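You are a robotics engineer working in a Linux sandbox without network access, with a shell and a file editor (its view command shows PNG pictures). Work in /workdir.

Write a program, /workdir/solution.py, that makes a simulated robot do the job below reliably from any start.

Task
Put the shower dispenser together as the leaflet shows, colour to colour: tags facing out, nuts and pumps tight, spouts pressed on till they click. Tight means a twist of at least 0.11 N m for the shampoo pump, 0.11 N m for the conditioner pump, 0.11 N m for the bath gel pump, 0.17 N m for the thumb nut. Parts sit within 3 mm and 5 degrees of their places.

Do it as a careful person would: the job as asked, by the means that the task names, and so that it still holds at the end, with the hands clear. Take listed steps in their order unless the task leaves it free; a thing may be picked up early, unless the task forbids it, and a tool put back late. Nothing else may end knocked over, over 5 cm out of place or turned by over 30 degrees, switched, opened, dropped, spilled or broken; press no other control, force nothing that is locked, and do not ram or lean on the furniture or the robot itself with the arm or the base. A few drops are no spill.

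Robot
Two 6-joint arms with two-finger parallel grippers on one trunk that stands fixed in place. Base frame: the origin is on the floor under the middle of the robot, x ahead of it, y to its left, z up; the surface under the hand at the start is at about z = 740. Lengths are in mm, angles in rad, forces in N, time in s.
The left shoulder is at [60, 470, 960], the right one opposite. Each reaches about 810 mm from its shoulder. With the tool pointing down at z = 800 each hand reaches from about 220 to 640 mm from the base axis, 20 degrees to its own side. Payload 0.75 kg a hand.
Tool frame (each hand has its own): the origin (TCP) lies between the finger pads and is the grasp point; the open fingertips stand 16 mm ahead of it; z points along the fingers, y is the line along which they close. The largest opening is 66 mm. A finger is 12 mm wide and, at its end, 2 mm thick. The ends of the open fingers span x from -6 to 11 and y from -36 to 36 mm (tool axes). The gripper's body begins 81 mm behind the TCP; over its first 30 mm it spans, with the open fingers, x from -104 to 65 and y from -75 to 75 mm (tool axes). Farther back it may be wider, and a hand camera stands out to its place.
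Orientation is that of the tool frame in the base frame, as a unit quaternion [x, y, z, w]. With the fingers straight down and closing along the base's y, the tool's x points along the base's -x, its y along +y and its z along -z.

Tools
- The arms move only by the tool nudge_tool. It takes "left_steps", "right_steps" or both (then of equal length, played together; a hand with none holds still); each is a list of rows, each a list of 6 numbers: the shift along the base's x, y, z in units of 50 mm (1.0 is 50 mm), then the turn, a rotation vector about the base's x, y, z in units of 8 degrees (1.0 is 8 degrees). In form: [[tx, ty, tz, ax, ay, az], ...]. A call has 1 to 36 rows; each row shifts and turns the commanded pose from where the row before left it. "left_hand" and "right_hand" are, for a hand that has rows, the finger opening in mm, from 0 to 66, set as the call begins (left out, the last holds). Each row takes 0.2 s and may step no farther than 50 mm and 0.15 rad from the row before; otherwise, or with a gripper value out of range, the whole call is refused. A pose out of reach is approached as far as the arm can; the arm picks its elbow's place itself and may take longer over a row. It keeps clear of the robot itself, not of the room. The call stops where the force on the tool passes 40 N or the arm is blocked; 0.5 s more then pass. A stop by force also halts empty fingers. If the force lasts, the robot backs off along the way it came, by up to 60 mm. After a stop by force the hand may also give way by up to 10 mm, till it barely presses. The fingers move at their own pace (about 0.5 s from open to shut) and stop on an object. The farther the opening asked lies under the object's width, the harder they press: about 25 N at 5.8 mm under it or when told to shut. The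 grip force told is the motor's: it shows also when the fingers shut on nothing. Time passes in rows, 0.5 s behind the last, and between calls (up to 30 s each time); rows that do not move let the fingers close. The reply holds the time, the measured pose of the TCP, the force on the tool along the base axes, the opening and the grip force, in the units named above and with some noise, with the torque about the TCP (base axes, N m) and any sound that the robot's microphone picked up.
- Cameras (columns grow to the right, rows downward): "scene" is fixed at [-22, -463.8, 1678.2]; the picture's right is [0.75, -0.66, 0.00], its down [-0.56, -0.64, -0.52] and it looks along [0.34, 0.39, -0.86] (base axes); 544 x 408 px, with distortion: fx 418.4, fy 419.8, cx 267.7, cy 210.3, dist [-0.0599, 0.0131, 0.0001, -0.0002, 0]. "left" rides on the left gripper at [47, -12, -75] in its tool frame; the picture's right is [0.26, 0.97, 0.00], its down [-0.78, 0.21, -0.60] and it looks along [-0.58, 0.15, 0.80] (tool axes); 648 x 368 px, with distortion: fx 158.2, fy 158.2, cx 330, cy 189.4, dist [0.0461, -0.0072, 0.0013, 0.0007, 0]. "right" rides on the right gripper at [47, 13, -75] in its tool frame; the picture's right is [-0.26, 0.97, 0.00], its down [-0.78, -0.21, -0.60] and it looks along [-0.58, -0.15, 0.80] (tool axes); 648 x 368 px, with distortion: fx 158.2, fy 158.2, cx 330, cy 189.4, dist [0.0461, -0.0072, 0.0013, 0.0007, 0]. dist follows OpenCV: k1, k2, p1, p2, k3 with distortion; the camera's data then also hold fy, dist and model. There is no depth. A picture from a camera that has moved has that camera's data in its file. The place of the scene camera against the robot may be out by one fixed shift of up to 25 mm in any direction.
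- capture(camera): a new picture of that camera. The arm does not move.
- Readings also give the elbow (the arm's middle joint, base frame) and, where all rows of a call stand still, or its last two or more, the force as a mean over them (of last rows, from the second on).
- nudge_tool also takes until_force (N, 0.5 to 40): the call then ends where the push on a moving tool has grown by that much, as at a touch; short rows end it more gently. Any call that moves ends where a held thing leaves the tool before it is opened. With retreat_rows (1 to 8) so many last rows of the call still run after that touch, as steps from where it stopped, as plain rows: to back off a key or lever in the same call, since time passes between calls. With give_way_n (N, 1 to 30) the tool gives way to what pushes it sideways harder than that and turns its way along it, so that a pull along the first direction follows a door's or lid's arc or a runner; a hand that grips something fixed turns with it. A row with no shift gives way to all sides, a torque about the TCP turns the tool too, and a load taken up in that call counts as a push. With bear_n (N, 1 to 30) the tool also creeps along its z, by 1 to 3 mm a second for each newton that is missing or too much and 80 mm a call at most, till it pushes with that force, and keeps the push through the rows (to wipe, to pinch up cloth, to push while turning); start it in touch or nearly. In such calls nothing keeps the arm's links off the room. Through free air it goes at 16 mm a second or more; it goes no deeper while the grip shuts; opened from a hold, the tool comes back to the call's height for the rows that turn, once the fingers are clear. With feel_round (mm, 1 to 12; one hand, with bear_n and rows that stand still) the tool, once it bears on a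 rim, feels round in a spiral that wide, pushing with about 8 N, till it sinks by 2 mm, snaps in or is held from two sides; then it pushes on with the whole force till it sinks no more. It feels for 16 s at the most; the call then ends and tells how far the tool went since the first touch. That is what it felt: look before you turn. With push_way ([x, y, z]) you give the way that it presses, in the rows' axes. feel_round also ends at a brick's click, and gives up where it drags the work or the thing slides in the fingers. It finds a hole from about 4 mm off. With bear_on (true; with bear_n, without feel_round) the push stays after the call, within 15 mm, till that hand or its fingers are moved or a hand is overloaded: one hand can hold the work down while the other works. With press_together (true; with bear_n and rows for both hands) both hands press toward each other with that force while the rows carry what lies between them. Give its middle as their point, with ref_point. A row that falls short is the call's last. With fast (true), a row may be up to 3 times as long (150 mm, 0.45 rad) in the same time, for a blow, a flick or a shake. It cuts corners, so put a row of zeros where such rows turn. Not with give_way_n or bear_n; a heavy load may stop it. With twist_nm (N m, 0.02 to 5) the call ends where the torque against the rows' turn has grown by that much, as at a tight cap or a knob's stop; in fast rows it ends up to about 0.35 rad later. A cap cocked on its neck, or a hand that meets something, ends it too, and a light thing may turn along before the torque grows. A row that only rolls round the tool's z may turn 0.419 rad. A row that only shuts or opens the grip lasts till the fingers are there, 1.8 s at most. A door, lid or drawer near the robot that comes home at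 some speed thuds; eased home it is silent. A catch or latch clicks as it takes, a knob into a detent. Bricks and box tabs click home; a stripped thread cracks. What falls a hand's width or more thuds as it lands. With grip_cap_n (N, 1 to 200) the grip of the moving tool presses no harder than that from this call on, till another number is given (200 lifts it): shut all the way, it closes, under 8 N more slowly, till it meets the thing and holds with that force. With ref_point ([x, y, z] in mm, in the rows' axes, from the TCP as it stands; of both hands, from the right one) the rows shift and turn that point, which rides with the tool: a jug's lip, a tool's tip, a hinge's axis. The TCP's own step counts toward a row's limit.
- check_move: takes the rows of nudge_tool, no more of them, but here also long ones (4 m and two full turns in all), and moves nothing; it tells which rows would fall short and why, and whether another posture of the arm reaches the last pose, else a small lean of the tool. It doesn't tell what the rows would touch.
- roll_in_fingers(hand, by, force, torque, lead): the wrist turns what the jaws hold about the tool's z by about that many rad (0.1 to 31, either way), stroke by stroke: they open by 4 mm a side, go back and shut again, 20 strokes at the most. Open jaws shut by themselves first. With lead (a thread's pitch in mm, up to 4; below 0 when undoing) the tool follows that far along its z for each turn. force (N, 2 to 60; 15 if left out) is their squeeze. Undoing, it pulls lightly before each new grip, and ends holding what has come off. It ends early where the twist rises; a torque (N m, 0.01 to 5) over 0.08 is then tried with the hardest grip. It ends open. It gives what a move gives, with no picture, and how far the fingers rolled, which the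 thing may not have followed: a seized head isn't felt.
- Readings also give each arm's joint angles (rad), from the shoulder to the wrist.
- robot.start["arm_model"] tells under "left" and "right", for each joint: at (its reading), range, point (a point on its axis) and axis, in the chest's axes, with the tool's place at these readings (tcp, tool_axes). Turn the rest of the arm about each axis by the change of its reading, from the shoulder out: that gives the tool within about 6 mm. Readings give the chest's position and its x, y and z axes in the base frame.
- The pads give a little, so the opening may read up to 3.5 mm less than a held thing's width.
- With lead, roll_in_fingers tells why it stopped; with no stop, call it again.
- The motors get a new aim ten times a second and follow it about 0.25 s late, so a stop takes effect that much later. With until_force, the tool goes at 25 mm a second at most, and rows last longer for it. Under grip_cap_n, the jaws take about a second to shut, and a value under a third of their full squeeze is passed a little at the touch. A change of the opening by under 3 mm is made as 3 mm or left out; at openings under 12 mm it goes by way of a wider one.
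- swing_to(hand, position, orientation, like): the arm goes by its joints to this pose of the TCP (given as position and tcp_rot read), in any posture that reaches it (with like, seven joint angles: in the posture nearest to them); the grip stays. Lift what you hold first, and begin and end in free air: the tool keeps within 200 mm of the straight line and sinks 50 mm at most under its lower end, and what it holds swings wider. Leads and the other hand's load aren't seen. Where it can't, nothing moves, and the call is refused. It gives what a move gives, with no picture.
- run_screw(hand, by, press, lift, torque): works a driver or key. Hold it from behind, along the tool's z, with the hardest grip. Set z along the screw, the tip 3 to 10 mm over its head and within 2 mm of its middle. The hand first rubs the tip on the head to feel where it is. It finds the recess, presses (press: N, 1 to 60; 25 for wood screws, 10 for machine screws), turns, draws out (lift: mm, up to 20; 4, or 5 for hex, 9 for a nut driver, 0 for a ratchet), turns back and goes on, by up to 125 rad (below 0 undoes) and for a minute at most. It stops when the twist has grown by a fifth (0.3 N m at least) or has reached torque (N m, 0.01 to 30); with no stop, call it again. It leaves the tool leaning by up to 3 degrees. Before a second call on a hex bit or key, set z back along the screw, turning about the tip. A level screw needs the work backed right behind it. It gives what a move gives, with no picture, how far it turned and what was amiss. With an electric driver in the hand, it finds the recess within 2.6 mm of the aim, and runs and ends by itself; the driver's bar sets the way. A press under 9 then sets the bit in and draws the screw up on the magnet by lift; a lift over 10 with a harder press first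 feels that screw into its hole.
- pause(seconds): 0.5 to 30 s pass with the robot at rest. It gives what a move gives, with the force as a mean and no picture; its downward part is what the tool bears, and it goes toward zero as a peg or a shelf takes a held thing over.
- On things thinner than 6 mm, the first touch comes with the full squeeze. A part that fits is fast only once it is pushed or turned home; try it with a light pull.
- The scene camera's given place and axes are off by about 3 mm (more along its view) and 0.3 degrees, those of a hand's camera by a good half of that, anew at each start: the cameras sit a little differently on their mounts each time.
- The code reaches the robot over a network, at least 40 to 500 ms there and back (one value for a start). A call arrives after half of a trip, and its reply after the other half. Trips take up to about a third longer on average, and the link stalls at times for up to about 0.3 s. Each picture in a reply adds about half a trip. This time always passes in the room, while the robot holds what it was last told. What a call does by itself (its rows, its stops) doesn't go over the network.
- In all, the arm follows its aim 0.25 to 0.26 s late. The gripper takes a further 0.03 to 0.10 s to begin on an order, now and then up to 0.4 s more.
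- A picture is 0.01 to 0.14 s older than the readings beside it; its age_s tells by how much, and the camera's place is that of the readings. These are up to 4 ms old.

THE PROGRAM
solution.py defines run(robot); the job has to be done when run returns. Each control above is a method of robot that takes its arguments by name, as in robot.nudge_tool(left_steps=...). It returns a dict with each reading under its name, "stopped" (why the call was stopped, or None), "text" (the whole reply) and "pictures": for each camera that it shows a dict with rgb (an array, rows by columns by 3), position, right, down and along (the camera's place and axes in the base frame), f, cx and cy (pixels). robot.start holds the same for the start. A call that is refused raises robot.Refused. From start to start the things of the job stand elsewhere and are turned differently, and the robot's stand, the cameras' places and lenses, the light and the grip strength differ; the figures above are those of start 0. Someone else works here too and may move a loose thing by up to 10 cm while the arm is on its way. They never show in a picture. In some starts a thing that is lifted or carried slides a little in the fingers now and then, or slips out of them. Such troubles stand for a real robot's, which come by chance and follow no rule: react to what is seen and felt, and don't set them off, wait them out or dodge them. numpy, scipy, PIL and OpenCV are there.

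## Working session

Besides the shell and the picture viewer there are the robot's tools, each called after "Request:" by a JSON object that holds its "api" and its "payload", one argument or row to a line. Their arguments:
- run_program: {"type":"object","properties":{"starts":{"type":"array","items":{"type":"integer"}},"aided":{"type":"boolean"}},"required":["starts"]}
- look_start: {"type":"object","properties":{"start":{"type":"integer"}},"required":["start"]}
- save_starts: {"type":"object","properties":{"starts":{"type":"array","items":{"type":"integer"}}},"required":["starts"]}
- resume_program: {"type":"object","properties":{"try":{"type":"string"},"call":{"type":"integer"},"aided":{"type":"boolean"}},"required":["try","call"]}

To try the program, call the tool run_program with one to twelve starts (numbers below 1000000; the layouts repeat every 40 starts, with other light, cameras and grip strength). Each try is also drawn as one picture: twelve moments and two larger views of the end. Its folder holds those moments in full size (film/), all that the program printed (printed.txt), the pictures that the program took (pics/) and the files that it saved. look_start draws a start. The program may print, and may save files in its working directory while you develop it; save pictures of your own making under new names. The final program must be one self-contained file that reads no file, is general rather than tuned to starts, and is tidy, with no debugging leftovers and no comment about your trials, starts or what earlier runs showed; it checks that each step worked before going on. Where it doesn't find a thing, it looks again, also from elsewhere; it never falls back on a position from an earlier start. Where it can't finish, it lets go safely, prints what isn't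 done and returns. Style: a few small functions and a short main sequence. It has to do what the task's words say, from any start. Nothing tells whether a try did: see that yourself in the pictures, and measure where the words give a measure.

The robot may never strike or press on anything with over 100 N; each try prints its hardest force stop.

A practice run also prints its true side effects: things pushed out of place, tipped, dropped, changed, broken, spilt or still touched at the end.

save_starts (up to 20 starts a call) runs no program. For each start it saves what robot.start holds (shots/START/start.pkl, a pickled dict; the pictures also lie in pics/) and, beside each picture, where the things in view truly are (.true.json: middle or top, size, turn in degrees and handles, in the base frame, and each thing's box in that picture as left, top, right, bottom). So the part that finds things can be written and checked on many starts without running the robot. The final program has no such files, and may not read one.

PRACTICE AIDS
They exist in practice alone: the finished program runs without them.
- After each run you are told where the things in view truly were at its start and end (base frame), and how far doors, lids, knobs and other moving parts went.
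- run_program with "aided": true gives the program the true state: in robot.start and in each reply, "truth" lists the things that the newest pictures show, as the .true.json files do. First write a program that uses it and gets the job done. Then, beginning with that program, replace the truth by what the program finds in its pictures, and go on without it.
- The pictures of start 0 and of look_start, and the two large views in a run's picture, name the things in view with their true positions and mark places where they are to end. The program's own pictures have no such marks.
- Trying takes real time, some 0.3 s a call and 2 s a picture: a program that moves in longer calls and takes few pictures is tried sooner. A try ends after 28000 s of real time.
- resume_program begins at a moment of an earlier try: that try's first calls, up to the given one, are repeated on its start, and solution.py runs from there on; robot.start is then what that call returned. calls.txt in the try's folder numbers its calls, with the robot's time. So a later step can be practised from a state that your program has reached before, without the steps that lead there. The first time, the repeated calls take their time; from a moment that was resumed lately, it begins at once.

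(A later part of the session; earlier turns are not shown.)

```bash
cd /workdir; cat src/a_kin.py src/b_models.py
```

```text
import numpy as np
import cv2
from collections import namedtuple
from contextlib import suppress
from functools import lru_cache
from heapq import heapify, heappop, heappush
from itertools import chain, islice, product
from operator import itemgetter
from numpy.linalg import inv, norm
from scipy.spatial import ConvexHull, cKDTree
from scipy.spatial.transform import Rotation
from notes import note  # DEV

# ---------------------------------------------------------------- poses

TABLE = 740.0
DEG = np.pi / 180
UP = np.array([0.0, 0.0, 1.0])
UNITS = np.array([1, 1, 1, DEG, DEG, DEG])  # DEV


def unit(v):
    return v / (norm(v, axis=-1, keepdims=True) + 1e-12)


def shift(x=0.0, y=0.0, z=0.0):
    m = np.eye(4)
    m[:3, 3] = x, y, z
    return m


def turn(axis, angle):
    """A turn about the x (0), y (1) or z (2) axis."""
    i, j = (axis + 1) % 3, (axis + 2) % 3
    m = np.eye(4)
    m[i, i] = m[j, j] = np.cos(angle)
    m[j, i] = np.sin(angle)
    m[i, j] = -m[j, i]
    return m


def pose_of(six):
    """The pose given by a shift and a rotation vector."""
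    m = shift(*six[:3])
    m[:3, :3] = cv2.Rodrigues(np.array(six[3:], float))[0]
    return m


def six_of(pose):
    return np.r_[pose[:3, 3], Rotation.from_matrix(pose[:3, :3]).as_rotvec()]


def gap(a, b):
    """Shift and rotation vector, in base axes, that lead from pose a to pose b."""
    return np.r_[b[:3, 3] - a[:3, 3], Rotation.from_matrix(b[:3, :3] @ a[:3, :3].T).as_rotvec()]


def moved(pose, six):
    m = pose_of(six)
    m[:3, :3] = m[:3, :3] @ pose[:3, :3]
    m[:3, 3] += pose[:3, 3]
    return m


def line(start, goal, step):
    way = gap(start, goal)
    n = int(max(norm(way[:3]), norm(way[3:]) * 300) / step) + 1
    return [moved(start, way * k / n) for k in range(1, n + 1)]


def apply(pose, points):
    return np.asarray(points, float) @ pose[:3, :3].T + pose[:3, 3]


def on_table(x, y, yaw, z=0.0):
    return shift(x, y, TABLE + z) @ turn(2, yaw)


def yaw_of(pose):
    return np.arctan2(pose[1, 0], pose[0, 0])


def tilt_of(pose):
    return np.arccos(np.clip(pose[2, 2], -1, 1))


def tool_down(yaw=0.0, lean=0.0, way=None):
    """Fingers down, the camera looking toward `yaw`, the fingers leaning out toward `way`."""
    way = yaw if way is None else way
    return turn(2, way) @ turn(1, -lean) @ turn(2, yaw - way) @ turn(1, np.pi)


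# ---------------------------------------------------------------- arm kinematics

SHOULDER = {"left": np.array([60.0, 470.0, 960.0]), "right": np.array([60.0, -470.0, 960.0])}
UPPER, CRANK, FOREARM, HAND = np.hypot(59.55, 300), np.arctan2(59.55, 300), 300.0, 199.8
JOINT_LOW = np.array([-3.054, -1.815, CRANK + 0.17, -3.054, 0.17, -3.054])
JOINT_HIGH = np.array([3.054, 1.2217, 2.75, 3.054, 2.199, 3.054])
JOINT_AXIS = (2, 1, 1, 2, 1, 2)
LINK = (np.eye(4), np.eye(4), shift(59.55, 0, 300), shift(z=FOREARM), np.eye(4), np.eye(4))


def frames(side, q):
    """The frame behind each of the six joints, then that of the tool."""
    out = [shift(*SHOULDER[side])]
    for link, axis, angle in zip(LINK, JOINT_AXIS, q):
        out.append(out[-1] @ link @ turn(axis, angle))
    return np.array(out[1:] + [out[-1] @ shift(z=HAND)])


def forward(side, q):
    return frames(side, q)[-1]


def inverse(side, tool):
    """Joint angles, elbow up, for a tool pose; None where it is too far."""
    wrist = tool[:3, 3] - tool[:3, 2] * HAND - SHOULDER[side]
    cos = (wrist @ wrist - UPPER ** 2 - FOREARM ** 2) / (2 * UPPER * FOREARM)
    if abs(cos) > 1:
        return None
    bend = np.arccos(cos)
    swing = np.arctan2(wrist[1], wrist[0])
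    rise = np.arctan2(norm(wrist[:2]), wrist[2]) - np.arctan2(FOREARM * np.sin(bend), UPPER + FOREARM * cos)
    w = (turn(2, swing) @ turn(1, rise + bend)).T @ tool
    return np.array([swing, rise - CRANK, bend + CRANK, np.arctan2(w[1, 2], w[0, 2]),
                     np.arccos(np.clip(w[2, 2], -1, 1)), np.arctan2(w[2, 1], -w[2, 0])])


def jacobian(side, q):
    f = frames(side, q)
    axes = f[range(6), :3, JOINT_AXIS]
    return np.r_[np.cross(axes, f[6, :3, 3] - f[:6, :3, 3]).T, axes.T]


def weight_torque(q):
    """About what the arm's own weight puts on each joint (N m)."""
    sin, cos = np.sin([q[1] + q[2], q[3], q[4]]), np.cos([q[1] + q[2], q[3], q[4]])
    elbow = 3.75 * sin[0] + 0.9 * (sin[0] * cos[2] + cos[0] * cos[1] * sin[2])
    return np.array([0, elbow + 6.12 * np.sin(q[1] + CRANK), elbow, -0.9 * sin[0] * sin[1] * sin[2],
                     0.9 * (cos[0] * sin[2] + sin[0] * cos[1] * cos[2]), 0])
from a_kin import *  # DEV

# ---------------------------------------------------------------- shapes of the parts


class Model:
    """A thing made of convex pieces, each given as (material, corner points)."""

    def __init__(self, pieces, step=2.0):
        self.pieces, self.corners = pieces, np.vstack([corners for _, corners in pieces])
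        self.material = np.array([material for material, _ in pieces] + ["none"])
        planes, samples = [], []
        for k, (_, corners) in enumerate(pieces):
            hull = ConvexHull(corners)
            faces = hull.equations
            planes.append(np.unique(faces.round(4) + 0.0, axis=0))
            for (f, j), g in np.ndenumerate(hull.neighbors):
                if g > f and faces[f, :3] @ faces[g, :3] < 0.9995:
                    a, b = corners[np.delete(hull.simplices[f], j)]
                    n = max(1, round(norm(b - a) / step))
                    samples += [(k, *(a + (b - a) * (i + 0.5) / n), *unit(b - a), *faces[f], *faces[g]) for i in range(n)]
        self.first = np.cumsum([0] + [len(p) for p in planes[:-1]])
        self.planes = np.vstack(planes)
        piece, self.points, self.tangent, self.face1, self.face2 = np.split(np.array(samples), [1, 4, 7, 11], 1)
        self.piece = piece[:, 0].astype(int)
        self.centre = (self.points.min(0) + self.points.max(0)) / 2
        self.radius = norm(self.points - self.centre, axis=1).max() + step

    def cast(self, eye, rays):
        """How far each ray goes before it meets the thing, and the piece that it meets (-1: none)."""
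        slope = (rays @ self.planes[:, :3].T).astype(np.float32)
        slope[slope == 0] = 1e-9
        t = -(self.planes @ np.r_[eye, 1]).astype(np.float32) / slope
        enter = np.maximum.reduceat(np.where(slope < 0, t, 0), self.first, 1)
        leave = np.minimum.reduceat(np.where(slope > 0, t, np.inf), self.first, 1)
        enter[enter > leave] = np.inf
        depth = enter.min(1)
        return depth, np.where(np.isfinite(depth), enter.argmin(1), -1)

    def outline(self, eye, clear=0.012):
        """The samples where, seen from `eye`, a material ends; their outward directions; the material."""
        e = np.r_[eye, 1]
        i = np.flatnonzero((self.face1 @ e) * (self.face2 @ e) < 0)
        reach, rays = norm(self.points[i] - eye, axis=1), unit(self.points[i] - eye)
        out = unit(np.cross(self.tangent[i], rays))
        out *= np.sign(np.sum(out * (self.face1[i, :3] + self.face2[i, :3]), 1))[:, None]
        (d0, inner), (d1, outer), (_, beyond) = (self.cast(eye, rays + out * s) for s in (-3e-4, 3e-4, clear))
        own, of = self.material[self.piece[i]], self.material
        ok = ((of[inner] == own) & ((inner == self.piece[i]) | (d0 > reach - 1)) & (of[outer] != own)
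              & (of[beyond] == of[outer]) & (d1 > reach - 1.5) & (own != "unseen"))
        return i[ok], out[ok], own[ok]


def box(x0, x1, y0, y1, z0, z1):
    return np.array(list(product((x0, x1), (y0, y1), (z0, z1))), float)


def lathe(profile, x=0.0, y=0.0, sides=24):
    a = np.arange(sides) * 2 * np.pi / sides
    return np.vstack([np.c_[x + r * np.cos(a), y + r * np.sin(a), np.full(sides, z)] for r, z in profile])


def round_square(half, radius, z):
    return [((half - radius + radius * np.cos(a)) * sx, (half - radius + radius * np.sin(a)) * sy, z)
            for sx, sy, a in product((1, -1), (1, -1), np.linspace(0, np.pi / 2, 4))]


PITCH, POST, ROW, CLIP = 75.0, 128.0, 5.0, -46.3
BAY = {"green": -PITCH, "pink": 0.0, "yellow": PITCH}


def holder_shape():
    pieces = [("steel", box(-144.6, 144.6, -55, 54.6, 7.6, 7.9)), ("steel", box(-144.6, 144.6, 51.3, 54.6, 7.9, 84.8))]
    for x, s in product(BAY.values(), (-1, 1)):
        pieces += [("black", box(x - 26.7, x + 26.7, ROW + s * 23.8, ROW + s * 26.7, 7.9, 27.7)),
                   ("black", box(x + s * 23.8, x + s * 26.7, ROW - 26.7, ROW + 26.7, 7.9, 27.7)),
                   ("black", box(x + s * 25.6, x + s * 28.9, CLIP - 5.9, CLIP + 5.9, 7.9, 22))]
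        pieces += [("black", box(x + s * 20.1, x + s * 28.9, CLIP + t * 3, CLIP + t * 5.9, 7.9, 22)) for t in (-1, 1)]
    for x in (-POST, POST):
        pieces += [("bright", lathe([(6.6, 8), (6.6, 121.7)], x, ROW, 16)), ("unseen", lathe([(3, 121.7), (3, 138)], x, ROW, 8))]
    return pieces


def refill_shape(colour):
    body = round_square(21.6, 9.6, 0.5) + round_square(22.8, 9.6, 3) + round_square(22.8, 9.6, 104) + round_square(15.6, 12.6, 111.2)
    return [(colour, np.array(body)), (colour, lathe([(11.8, 111.2), (11.8, 137.2)]))]


def tag_shape(colour):
    return [(colour, np.r_[box(-25, 25, -2, 2, 1.8, 31.7), box(-23.2, 23.2, -2, 2, 0, 33.5)])]


def plate_shape():
    return ([("slate", box(-142, 142, -21.9, 21.9, 0, 6))]
            + [("bright", lathe([(13.9, 6), (13.9, 6.1)], x)) for x in BAY.values()]
            + [("black", lathe([(3.9, 6), (3.9, 6.1)], x, sides=12)) for x in (-POST, POST)])


def nut_shape():
    return [("steel", lathe([(11.9, 10.2), (11.9, 11.5)])), ("black", lathe([(3.4, 11.6), (3.4, 11.7)], sides=12))]


def pump_shape(colour):
    """The origin is the middle of the collar's lower rim."""
    white = ([(6.7, 17.6), (6.7, 26)], [(3, 26), (3, 35.2)], [(5.2, 0), (5.2, -17.5), (2, -25.8)], [(2, -25.8), (2, -108)])
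    return [(colour, lathe([(16.1, 0), (16.1, 16), (14.8, 17.6)]))] + [("white", lathe(p, sides=12)) for p in white]


def spout_shape(colour):
    root, bend, mouth = (apply(shift(0, -y, z) @ turn(0, tilt * DEG), lathe([(r, 0)], sides=8))
                         for r, y, z, tilt in ((3.3, 10, 15.8, 90), (2.8, 32.8, 15.8, 90), (2.5, 36.4, 12.2, 135)))
    return [(colour, lathe([(11.4, 0.3), (11.9, 19), (11.4, 20)])), (colour, np.r_[root, bend]), (colour, np.r_[bend, mouth])]


@lru_cache(None)
def fingers(opening):
    pieces = []
    for s in (-1, 1):
        wedge = np.r_[box(-2.2, 8.4, 0.3, 2.1, 15.2, 15.2), box(20.2, 20.2, 7.3, 29.2, -45, -45), box(-29.7, -29.7, 8.5, 26.9, -57.4, -57.4)]
        knuckle = lathe([(10, 7.3), (10, 26.9)], 16.4, -50, 12)[:, [0, 2, 1]]
        for corners in (wedge, knuckle, box(-18.9, 18.3, 7.3, 26.9, -81, -56)):
            pieces.append(("black", (corners + [0, opening / 2, 0]) * [1, s, 1]))
    return Model(pieces, 1.0)


def spins(count):
    return [turn(2, 2 * np.pi * k / count) for k in range(count)]


PADS = shift(1.5, 0, 9)


def swung(in_hand, angle):
    return PADS @ turn(1, angle) @ inv(PADS) @ in_hand


def grips(point, width, yaws, leans, cost=0.0, shy=0.0):
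    """Ways to hold a part at a point: (cost, pose of the tool in the part's frame, width held).

    shy: the cost for each degree of a lean that brings the camera down beside the part.
    """
    return [(cost + shy * max(0, lean), shift(*point) @ tool_down(yaw * DEG, lean * DEG) @ inv(PADS), width)
            for yaw, lean in product(yaws, range(-leans, leans + 1, 8))]


class Thing:
    """Something on the table.

    solids: upright blocks (x0, x1, y0, y1, z0, z1, r), grown sideways by r, that the hands keep off.
    grips, alike: how it can be held, and which turns leave it the same.
    askew: by how many degrees a hand may lean sideways, since the shutting fingers will tilt it.
    rests: how it can lie on the table, the usual way first; rock: how far it may be tilted from that.
    place: where it belongs, in the holder's frame; thread, pitch: how far and how fast it screws down to there.
    ledges: the heights above its seat at which it can catch on its way in; feel: how far round to feel for the opening.
    firm: a grip on less than this width will only do for moving it about the table.
    swing: by about what angle it may swing between the pads; proud: how far above its seat it counts as in.
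    """

    solids, grips, alike, rests, rock, step = (), (), spins(1), spins(1), 0.01, 1.2
    askew, firm, ledges, feel, swing, proud, thread, pitch = (), 0, (), 3.0, 0.12, 7.0, 0.0, 0.0

    def __init__(self, name, place=None, *colour):
        self.name, self.place, self.model = name, place, Model(self.shape(*colour), self.step)
        self.pose, self.last_seen, self.seat, self.not_at = None, None, None, []
        self.turned, self.missed, self.done = 0.0, 0, False

    def lose(self):
        """Note that the thing is not where it was thought to be."""
        self.last_seen, self.pose, self.seat = self.pose, None, None
        self.not_at.append(self.last_seen)

    def whole_turn(self):
        return 2 * np.pi * self.thread / self.pitch

    def turned_like(self, pose, other):
        """Of the poses that look the same as this one, that which is nearest to the other."""
        angle, step = yaw_of(inv(pose) @ other), 2 * np.pi / len(self.alike)
        return pose @ turn(2, angle if step < 1 else step * round(angle / step))

    def top(self, pose):
        return (self.model.corners @ pose[2, :3]).max() + pose[2, 3]

    def bottom(self, pose):
        return (self.model.corners @ pose[2, :3]).min(initial=0) + pose[2, 3]


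class Holder(Thing):
    shape, step = staticmethod(holder_shape), 2.5
    solids = ([(-145, 145, -55, 55, 0, 8, 0), (-145, 145, 51, 55, 0, 86, 0)]
              + [(x, x, ROW, ROW, 0, z, r) for x in (-POST, POST) for z, r in ((122, 6.5), (138, 3))]
              + [(x + d - 4.5, x + d + 4.5, CLIP - 6, CLIP + 6, 0, 22, 0) for x in BAY.values() for d in (-24.5, 24.5)])
    grips = (sum((grips((x, ROW, 18), 4, (90, 270), 48) for x in (-100, -25, 25, 100)), [])
             + sum((grips((x, -20, 18), 4, (0, 180), 48) for x in BAY.values()), [])
             + sum((grips((x, ROW, z), 13, range(0, 360, 20), 56, z / 20) for x in (-POST, POST) for z in (35, 65)), [])
             + sum((grips((x, 53, 60), 4, (0, 180), 48, 4) for x in (-120, 0, 120)), []))


class Dispenser:
    """The room that the holder takes up once the parts are on it."""

    solids = [*Holder.solids, (-142, 142, -19, 29, 0, 139, 0), (-POST + 36, POST - 36, -12, 22, 0, 178, 0)]


class Tag(Thing):
    shape = staticmethod(tag_shape)
    solids, ledges, feel, rock = [(-25, 25, -2.5, 2.5, 0, 34, 0)], [14.0], 2.2, 0.03
    rests = [shift(z=5), shift(), shift(z=2) @ turn(0, -90 * DEG)]
    grips = grips((0, 0, 26), 5, (0, 180), 64) + grips((0, 0, 27), 50, (90, 270), 96, 1)
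    flips = [np.eye(4)] + [shift(z=16.75) @ turn(axis, np.pi) @ shift(z=-16.75) for axis in range(3)]

    def turned_like(self, pose, other):
        return min((pose @ flip for flip in self.flips), key=lambda pose: norm(gap(pose, other)[3:]))


class Refill(Thing):
    shape = staticmethod(refill_shape)
    solids, alike, ledges = [(-14, 14, -14, 14, 0, 110, 9), (0, 0, 0, 0, 0, 138, 12.5)], spins(4), [20.0]
    firm, rests = 46, [shift(), shift(z=22.8) @ turn(1, 90 * DEG)]
    grips = grips((0, 0, 95), 46, range(0, 360, 90), 88) + grips((0, 0, 127), 24, range(0, 360, 15), 56, 4)


class Plate(Thing):
    shape = staticmethod(plate_shape)
    solids, alike, ledges, rests = [(-142, 142, -22, 22, 0, 6, 0)], spins(2), [24.0], [shift(z=12), shift()]
    grips = grips((0, 0, 3), 44, (0, 180), 48) + sum((grips((x, 0, 4.5), 50, (90, 270), 32, 4) for x in (-PITCH / 2, PITCH / 2)), [])


class Nut(Thing):
    shape = staticmethod(nut_shape)
    solids, alike, ledges = [(0, 0, 0, 0, 0, 12, 12.5)], spins(18), [5.0]
    thread, pitch, twists, hold = 6.0, 1.0, (0.13, 0.23), (12, 24)
    grips = grips((0, 0, 8.5), 24, range(0, 360, 20), 48, shy=0.04)
    askew, proud = (-12, 12), 1.3


class Pump(Thing):
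    shape = staticmethod(pump_shape)
    solids = [(0, 0, 0, 0, z0, z1, r) for z0, z1, r in ((0, 17, 16.5), (-22, 26, 7), (-110, 36, 3))]
    alike, ledges, rests, rock = spins(24), [116.0, 9.0], [shift(z=16) @ turn(1, 85 * DEG)], 0.08
    thread, pitch, twists, hold = 6.0, 3.0, (0.11, 0.17), (11, 33)
    firm, feel, swing = 33, 5.0, 0.2
    grips = (sum((grips((0, 0, 8.5), 33, {roll, -roll, 180 + roll, 180 - roll}, 136, roll / 14) for roll in (0, 10, 20, 28)), [])
             + sum((grips((0, 0, z), 4, (-30, -15, 0, 15, 30, 150, 165, 180, 195, 210), 136, 5 - z / 40) for z in (-35, -55, -75, -95)), []))


class Spout(Thing):
    shape = staticmethod(spout_shape)
    solids, ledges = [(0, 0, 0, 0, 0, 20, 12.5), (-3.5, 3.5, -38, 0, 10, 19, 0)], [9.0]
    rests = [shift()] + [shift(z=11.7) @ turn(1, way * DEG) @ turn(2, way * DEG / 6) for way in (90, -90)]
    grips = grips((0, 0, 11), 24, (90, 270), 88) + grips((0, 0, 11), 24, (50, 70, 110, 130, 230, 250, 290, 310), 56, 0.7)
    askew, proud = (-22, -11, 11, 22), 3.5


class Fixture(Thing):
    """Something that is only in the way."""

    material, step, alike = "white", 4.0, spins(2)

    def shape(self):
        return [(self.material, lathe([(r, block[4]), (r, block[5])]) if r else box(*block)) for *block, r in self.solids]


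class PumpStand(Fixture):
    solids = [(-85, 85, -35, 35, 0, 4, 0), (-85, 85, -20, 20, 116, 120, 0), (-85, -81, -20, 20, 4, 116, 0), (81, 85, -20, 20, 4, 116, 0)]
    grips = (sum((grips((x, 0, 117), 40, (0, 180), 48, abs(x) / 50) for x in (-60, 0, 60)), [])
             + sum((grips((x, y, 35), 4, (90, 270), 56, 3) for x in (-83, 83) for y in (-8, 8)), []))
    first_pose = None


class TagStand(Fixture):
    material, solids = "steel", [(-110, 110, -20, 20, 0, 5, 0), (-110, 110, -8, 8, 5, 14, 0)]


class PlateRest(Fixture):
    solids = [(x, x + 10, y0, y1, 0, z, 0) for x in (-45, 35) for y0, y1, z in ((-30, 30, 12), (-30, -24, 20), (24, 30, 20))]


class Roll(Fixture):
    solids, alike = [(0, 0, 0, 0, 0, 230, 56)], spins(24)


class Leaflet(Fixture):
    material, alike = "steel", spins(1)
    solids = [(-211, 211, z * 0.49 - 2, 195, 0, z + 20, 0) for z in range(0, 261, 19)]

    def shape(self):
        return [(self.material, apply(turn(0, -26 * DEG), box(-210, 210, 0, 2, 0, 297)))]


HOLDER = Model(holder_shape(), 2.5)  # DEV
```

```bash
cd /workdir; cat src/c_vision.py
```

```text
from b_models import *  # DEV

# ---------------------------------------------------------------- fitting shapes to pictures


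class Picture:
    """One picture, with the camera's pose as it was given and the things known to stand in the way."""

    def __init__(self, data):
        self.rgb = np.ascontiguousarray(data["rgb"], np.uint8)
        self.size = np.array(self.rgb.shape[1::-1])
        self.focal = np.array([data["f"], data.get("fy", data["f"])])
        self.centre = np.array([data["cx"], data["cy"]]) - 0.5
        self.dist = np.array(data.get("dist", np.zeros(5)), float)
        u, _, v = np.linalg.svd(np.array([data["right"], data["down"], data["along"]], float).T)
        self.given = shift(*data["position"])
        self.given[:3, :3] = u @ v
        self.screens = []

    def pixels(self, points):
        """Where points of the camera's frame show."""
        z = np.maximum(points[..., 2], 1e-3)
        x, y = points[..., 0] / z, points[..., 1] / z
        r = np.minimum(x * x + y * y, 6.5)
        k1, k2, p1, p2 = self.dist[:4]
        g = 1 + k1 * r + k2 * r * r
        xy = np.stack([x * g + 2 * p1 * x * y + p2 * (r + 2 * x * x), y * g + p1 * (r + 2 * y * y) + 2 * p2 * x * y], -1)
        return np.clip(xy * self.focal + self.centre, -9e3, 9e3)

    def rays(self, pixels):
        xy = ((np.asarray(pixels, float) - self.centre) / self.focal).reshape(-1, 1, 2)
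        xy = cv2.undistortPointsIter(xy, np.eye(3), self.dist, None, None, (3, 30, 1e-8))[:, 0]
        return unit(np.c_[xy, np.ones(len(xy))])

    def shows(self, points, screens=None, border=3):
        """Which points of the camera's frame are in the picture and not hidden."""
        uv = self.pixels(points)
        ok = (points[:, 2] > 10) & np.all((uv > border) & (uv < self.size - 1 - border), 1)
        reach, rays = norm(points, axis=1), unit(points)
        for model, pose in self.screens if screens is None else screens:
            near = ok & (norm(np.cross(rays, apply(pose, model.centre)), axis=1) < model.radius)
            if near.any():
                ok[near] = model.cast(inv(pose)[:3, 3], rays[near] @ pose[:3, :3])[0] > reach[near] - 1
        return ok


@lru_cache(4)
def smoothed(picture):
    """The picture a little blurred: as it is, and in linear light."""
    levels = np.linspace(0, 1, 256, dtype=np.float32)
    return [cv2.GaussianBlur(cv2.LUT(picture.rgb, 255 * levels ** power), (0, 0), 0.6) for power in (1, 2.2)]


def sample(image, pixels):
    return cv2.remap(image, pixels.astype(np.float32), None, cv2.INTER_LINEAR, borderMode=cv2.BORDER_REPLICATE)


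HUE = {"green": (-0.7, 1.6, -0.9), "pink": (0.7, -1.6, 0.9), "yellow": (0.2, 0.75, -2.7)}


def likeness(colours, material):
    """For rows of colours taken across an edge: a number that falls where the material ends."""
    r, g, b = np.moveaxis(colours, -1, 0)
    light = r + g + b + 15
    level = light.mean(-1, keepdims=True)
    if material == "black":
        return -light / level
    if material == "white":
        return 3 * b / level
    if material == "bright":
        return -np.cumsum(norm(np.diff(colours, axis=-2, prepend=colours[..., :1, :]), axis=-1), -1) / level
    return {"green": 2 * (g - r), "pink": 2 * (r + b - 2 * g), "yellow": r + g - 2 * b}.get(material, 3 * (b - r)) / light


def visible_outline(picture, model, pose, screens=None):
    """Outline of a model at `pose` in the camera's frame: its points, pixels, normals and materials."""
    i, out, material = model.outline(inv(pose)[:3, 3])
    points, out = apply(pose, model.points[i]), out @ pose[:3, :3].T
    uv = picture.pixels(points)
    along = unit(picture.pixels(points + model.tangent[i] @ pose[:3, :3].T * 0.1) - uv)
    normal = along[:, ::-1] * [1, -1]
    normal *= np.sign(np.sum(normal * (picture.pixels(points + out * 0.1) - uv), 1))[:, None]
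    keep = np.unique(np.c_[(uv / 1.5).round(), normal.round()], axis=0, return_index=True)[1]
    aside = out * norm(points, axis=1)[:, None] * 2 / picture.focal[0]
    for s in (-1, 1):
        keep = keep[picture.shows((points + s * aside)[keep], screens)]
    return model.points[i[keep]], uv[keep], normal[keep], material[keep]


def nearest_edges(picture, uv, normal, material, reach):
    """Along each normal: how far off the best edge of that material lies, and how sure it is (0 to 1)."""
    steps = np.arange(-reach - 1.5, reach + 1.6, 0.5)
    line = uv[:, None] + normal[:, None] * steps[:, None]
    beside = (normal[:, ::-1] * [0.8, -0.8])[:, None]
    soft, linear = (sum(sample(image, line + s * beside) for s in (-1, 0, 1)) / 3 for image in smoothed(picture))
    like = np.zeros(soft.shape[:2])
    for m in set(material):
        like[material == m] = likeness(soft[material == m], m)
        if m in HUE:
            linear[material == m] += (linear[material == m] @ HUE[m])[..., None] * HUE[m]
    slope = norm(linear[:, 1:-3] - linear[:, 3:-1] + linear[:, :-4] - linear[:, 4:], axis=2)
    peak = (slope[:, 1:-1] >= slope[:, :-2]) & (slope[:, 1:-1] > slope[:, 2:])
    steps = steps[3:-3]
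    score = np.where(peak, np.minimum(like[:, 1:-5] - like[:, 5:-1], 0.6), 0) * np.exp(-0.5 * (steps / reach) ** 2)
    row, best = np.arange(len(uv)), score.argmax(1)
    a, b, c = (slope[row, best + k] for k in range(3))
    offset = steps[best] + np.clip(0.25 * (a - c) / np.minimum(a - 2 * b + c, -1e-6), -0.25, 0.25)
    return offset, np.clip((score[row, best] - 0.04) / 0.12, 0, 1)


class Fit:
    """The pose that lays a model's outline on the edges of one or more views.

    A view is (picture, pose of the reference frame in the camera's, screens); `spread` is how far
    the guess may be off along and about the axes of the frame `about`, by default its own.
    """

    def __init__(self, views, model, guess, spread, reaches=(6, 4, 3, 2), about=None):
        self.pose, self.share, self.count, self.information = guess, 0.0, 0, np.zeros((6, 6))
        about = guess if about is None else about
        inner, x, prior = inv(about) @ guess, np.zeros(6), np.diag(1 / np.square(spread))
        for reach in reaches:
            pairs, sure = [], []
            for picture, frame, screens in views:
                points, uv, normal, material = visible_outline(picture, model, frame @ about @ pose_of(x) @ inner, screens)
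                if len(uv):
                    offset, weight = nearest_edges(picture, uv, normal, material, reach)
                    pairs.append((picture, frame @ about, apply(inner, points), uv + normal * offset[:, None], normal))
                    sure.extend(weight)
            self.shown = len(sure)
            if len(sure) < 8:
                return
            for softness in (0.5, 0.35, 0.25):
                miss = self.misses(pairs, x + np.eye(7, 6) * 1e-4)
                miss, slopes = miss[6], (miss[:6] - miss[6]) / 1e-4
                weight = np.array(sure) / (1 + (miss / (reach * softness)) ** 2) * 2 / reach ** 2
                information = slopes * weight @ slopes.T
                x -= np.linalg.solve(information + prior, slopes @ (weight * miss) + prior @ x)
        hit = (np.array(sure) > 0) & (abs(self.misses(pairs, [x])[0]) < 1.2)
        self.pose, self.share, self.count, self.information = about @ pose_of(x) @ inner, hit.mean(), hit.sum(), information

    def worth(self):
        return self.count / (self.shown + 20)

    @staticmethod
    def misses(pairs, sixes):
        steps = np.array([pose_of(x) for x in sixes])
        out = []
        for picture, frame, points, edge, normal in pairs:
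            poses = (frame @ steps).transpose(0, 2, 1)
            out.append(np.sum((picture.pixels(points @ poses[:, :3, :3] + poses[:, 3:, :3]) - edge) * normal, -1))
        return np.hstack(out)


def fit_on_table(views, thing, guess, off):
    """Fit a resting thing that may be `off` mm from the guess."""
    spread = [off, off, 1.5, thing.rock, thing.rock, off / thing.model.radius]
    fit = Fit(views, thing.model, guess, spread, (7, 5, 4, 3, 2), shift(*guess[:3, 3]))
    fit.pose = thing.turned_like(fit.pose, guess)
    return fit


def contrast(picture, model, poses):
    """For some poses in the camera's frame, all near the first: how well the outline lies on changes of colour."""
    points, _, normal, material = visible_outline(picture, model, poses[0])
    if not len(points):
        return np.zeros(len(poses))
    poses = np.transpose(poses, (0, 2, 1))
    uv = picture.pixels(points @ poses[:, :3, :3] + poses[:, 3:, :3])
    colours = np.stack([sample(smoothed(picture)[0], uv + step * normal) for step in (-3, -1, 1)], -2)
    change = np.tanh(4 * norm(np.diff(np.log(colours + 10), axis=-2), axis=-1))
    if material[0] in HUE:
        inside = likeness(colours, material[0])[..., 0]
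        change[..., 1] *= ramp(inside / max(0.05, np.percentile(inside[0], 75)), 0.1, 0.4)
    return (change @ [-0.2, 1]).mean(1)


def fit_by_contrast(picture, hand, model, guess, spread):
    """The pose in the hand of a part that is shiny or stands before its own colour.

    spread: how far it may have slid along the tool's axes, swung between the pads and turned about itself.
    """
    def pose(x):
        return shift(*x[:3]) @ swung(guess, x[3]) @ turn(2, x[4])
    rng, best = np.random.default_rng(0), np.zeros((30, 5))
    for step in 0.6 * 0.8 ** np.arange(14):
        trials = np.r_[best, np.repeat(best, 12, 0) + step * rng.standard_cauchy((360, 5))]
        score = contrast(picture, model, [hand @ pose(x * spread) for x in trials]) - 0.02 * norm(trials, axis=1)
        best = trials[np.argsort(-score)[:30]]
    return pose(best[0] * spread)


def fit_by_edges(view, thing, guess):
    """The pose of a part in the hand. It is taken to have slid or swung only if that fits clearly better."""
    fit, down = Fit([view], thing.model, guess, [1.2, 0.3, 0.4, 0.008, 0.008 + thing.swing / 10, 0.015], about=PADS), -guess[:3, 2]
    for good, swing, steps in ((0.7, 0, [0]), (0.7, thing.swing, [-1, 0, 1]), (0.55, thing.swing, [-6, -5, -4, -3, -2, 2, 3, 4, 5, 6])):
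        if fit.share < good:
            guesses = [shift(*slid) @ swung(guess, k * swing) for slid, k in product((0 * down, 4.5 * down, 4.5 * UP), steps)]
            fits = [Fit([view], thing.model, other, [2, 0.3, 0.6, 0.008, 0.008 + swing, 0.015], (8, 6, 4, 3, 2), PADS) for other in guesses]
            fit = max([fit, *fits], key=lambda other: other.worth() + 0.12 * (other is fit))
    note('edges', fit.share, fit.count)  # DEV
    return thing.turned_like(fit.pose, guess) if fit.share > 0.45 else guess


# ---------------------------------------------------------------- finding things by their colours

LEVELS = np.array([4, 11, 17, 24, 31, 50, 75, 100, 118, 160, 215])
WOOD = np.array([0.23, -0.35])
WHOLE_TABLE = (160, 920, -635, 650)  # DEV


def ramp(values, none, full):
    return np.clip((values - none) / (full - none), 0, 1)


def colour_maps(picture):
    """For each material, how much each pixel looks like it (0 to 255), with the wood as white balance."""
    r, g, b = np.moveaxis(np.log(smoothed(picture)[0] + 8), -1, 0)
    red, blue, light = r - g, b - g, g - 4.8
    wood = np.hypot(red - WOOD[0], blue - WOOD[1]) < 0.12
    if wood.mean() > 0.03:
        red, blue, light = (c - np.float32(np.median(c[wood]) - w) for c, w in zip((red, blue, light), (*WOOD, 0)))
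    grey = ramp(np.hypot(red, blue), 0.33, 0.18)
    maps = {"green": ramp(red, -0.1, -0.2) * ramp(blue, -0.15, -0.35), "pink": ramp(red + blue, 0.1, 0.28),
            "yellow": ramp(blue + 1.5 * red - 0.2 * light, -0.09, -0.22) * ramp(red, 0.04, 0.12), "steel": grey,
            "wood": ramp(np.hypot(red - WOOD[0], blue - WOOD[1]), 0.18, 0.1),
            "white": grey * ramp(light, -0.5, 0.1), "slate": grey * ramp(light, 0.4, -0.1), "black": grey * ramp(light, -0.4, -0.9)}
    return {material: (image * 255).astype(np.uint8) for material, image in maps.items()}


def blot(picture, mask, points):
    """Clear the mask where the hull of some points of the camera's frame shows."""
    points = points[points[:, 2] > 0.3 * norm(points, axis=1)]
    if len(points):
        hull = cv2.convexHull(picture.pixels(points).round().astype(np.int32))
        cv2.polylines(cv2.fillConvexPoly(mask, hull, 0), [hull], True, 0, 4)


def spread_out(points, count):
    """Some of the points, as far apart as they can be."""
    chosen, far = [], np.full(len(points), np.inf)
    while len(chosen) < count and far.max() > 3:
        chosen.append(points[far.argmax()])
        far = np.minimum(far, norm(points - chosen[-1], axis=1))
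    return chosen


def probes(model, rest):
    """For each material of a resting thing, points in and around it: (level, x and y, weight)."""
    rng, edge, out = np.random.default_rng(0), apply(rest, model.points), {}
    for material in sorted(set(model.material) - {"bright", "unseen", "none"}):
        own = model.material[model.piece] == material
        a = np.sort(rng.choice(np.flatnonzero(own), 6000))
        b = a[np.lexsort((rng.random(len(a)), model.piece[a]))]
        inside = edge[a] + (edge[b] - edge[a]) * rng.uniform(0.05, 0.5, (len(a), 1))
        around = edge[a] + 7 * unit(rng.normal(size=inside.shape) * [1, 1, 0])
        around = around[cKDTree(np.r_[inside, edge[a]][:, :2]).query(around[:, :2])[0] > 5]
        depth = cKDTree(around[:, :2]).query(inside[:, :2])[0]
        for points, weight in ((inside[depth > 6.5], 1), (around, -1)):
            level = LEVELS[abs(points[:, 2:] - LEVELS).argmin(1)]
            chosen = spread_out(np.c_[points[:, :2], level][abs(points[:, 2] - level) < 3.6], 60)
            out.setdefault(material, []).extend((p[2], p[:2], weight / len(chosen)) for p in chosen)
    return out


class Finder:
    """Lays the colours of some pictures over the table, level by level, and scans them for a shape."""

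    def __init__(self, pictures, cameras, area):
        self.pictures, self.cameras, self.area = pictures, cameras, area
        self.maps = [colour_maps(p) for p in pictures]
        self.open = [{kind: np.full(p.size[::-1], 255, np.uint8) for kind in (*BAY, "grey", "high", "low")} for p in pictures]
        for picture, masks in zip(pictures, self.open):
            for (model, pose), kind in product(picture.screens, ("high", "low")):
                for k in range(len(model.pieces)):
                    blot(picture, masks[kind], apply(pose, model.points[model.piece == k]))

    def rule_out(self, thing):
        """Let nothing else be found in the pixels that a known thing explains or hides."""
        for k, (material, _) in enumerate(thing.model.pieces):
            points = apply(thing.pose, thing.model.points[thing.model.piece == k])
            for picture, camera, masks in zip(self.pictures, self.cameras, self.open):
                blot(picture, masks.get(material, masks["grey"]), apply(inv(camera), points))
                blot(picture, masks["low"], apply(inv(camera), points[points[:, 2] > TABLE + 36]))

    def layer(self, material, level, cell, pad):
        """The share of the views that show the material, for each cell at that height."""
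        x, y = (np.arange(low + (1.5 - pad) * cell, high + (pad + 4) * cell, 4 * cell) for low, high in (self.area[:2], self.area[2:]))
        grid = np.stack(np.meshgrid(x, y, TABLE + level, indexing="ij"), -1)[:, :, 0]
        total = np.zeros((2, 4 * len(x), 4 * len(y)), np.float32)
        for picture, camera, maps, masks in zip(self.pictures, self.cameras, self.maps, self.open):
            points = apply(inv(camera), grid)
            weight = (points[..., 2] > 0.3 * norm(points, axis=-1)) * (300 / np.clip(norm(points, axis=-1), 200, 600)) ** 3
            uv, weight = (cv2.resize(a.astype(np.float32), None, fx=4, fy=4) for a in (picture.pixels(points), weight))
            weight *= cv2.remap(masks.get(material, masks["grey"]) & masks["low" if level < 36 else "high"], uv, None, cv2.INTER_NEAREST)
            total[0] += weight * cv2.remap(maps[material], uv, None, cv2.INTER_LINEAR)
            total[1] += weight
        return cv2.GaussianBlur(((total[0] / 255 + 3) / (total[1] + 10)) ** 2, (0, 0), 0.5)

    def table_edge(self):
        """The x at which the wood begins."""
        rows = (self.layer("wood", 0, 5.0, 0) > 0.5).sum(1)
        return self.area[0] + 5.0 * np.argmax(rows > 0.3 * rows.max())

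    def scan(self, thing, rest, count=4):
        """The likeliest poses of a thing that rests in a given way, each with its score."""
        cell, spots = (3.0 if thing.model.radius < 80 else 6.0), probes(thing.model, rest)
        pad = int(max(norm(xy) for group in spots.values() for _, xy, _ in group) / cell) + 2
        layers = {(m, level): self.layer(m, level, cell, pad) for m in spots for level in {spot[0] for spot in spots[m]}}
        nx, ny = (int((high - low) / cell) for low, high in (self.area[:2], self.area[2:]))
        span = 2 * np.pi / (len(thing.alike) if abs(rest[2, 2]) > 0.9 else 1)
        best, best_yaw = np.zeros((nx, ny), np.float32), np.zeros((nx, ny))
        for yaw in np.arange(0, span, 2 / pad):
            score, spin = 1, turn(2, yaw)[:2, :2] / cell
            for material, group in spots.items():
                match = np.zeros((nx, ny), np.float32)
                for level, xy, weight in group:
                    i, j = (spin @ xy + pad).round().astype(int)
                    cv2.scaleAdd(layers[material, level][i:i + nx, j:j + ny], weight, match, match)
                score = score * np.maximum(match if material == thing.model.material[0] else 0.4 + match, 0)
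            best_yaw[score > best] = yaw
            best = np.maximum(best, score)
        found = []
        for _ in range(count):
            i, j = np.unravel_index(best.argmax(), best.shape)
            found.append((best[i, j], on_table(self.area[0] + i * cell, self.area[2] + j * cell, best_yaw[i, j]) @ rest))
            cv2.circle(best, (int(j), int(i)), 6, 0, -1)
        return found

    def check(self, thing, pose, others):
        """Fit a thing near a pose in the views that show it best."""
        views = []
        for picture, camera in zip(self.pictures, self.cameras):
            points = apply(inv(camera) @ pose, thing.model.points[::len(thing.model.points) // 30])
            screens = picture.screens + [(other.model, inv(camera) @ other.pose) for other in others]
            shown = picture.shows(points, screens).mean() if picture.shows(points, []).mean() > 0.3 else 0
            views.append((shown ** 2 / norm(points, axis=1).mean(), (picture, inv(camera), screens)))
        views = [view for worth, view in sorted(views, key=lambda v: -v[0])[:3] if worth > 0]
        return fit_on_table(views, thing, pose, 6)

    def find(self, thing, rests, others, least):
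        """The best pose for a thing at which that share of its outline is seen; None if there is none."""
        best = (0.03, None)
        for score, pose in sorted((c for rest in rests for c in self.scan(thing, rest)), key=lambda c: -c[0])[:8]:
            score *= 0.3 ** any(norm(gap(pose, wrong)[:2]) < 15 for wrong in thing.not_at)
            if score > max(best[0], 0.4 * (least < 0.4)):
                fit = self.check(thing, pose, others)
                if fit.share > least and score * fit.share ** 2 > best[0]:
                    best = (score * fit.share ** 2, fit.pose)
                    self.last = np.array([score, fit.share])  # DEV
        return best[1]
```

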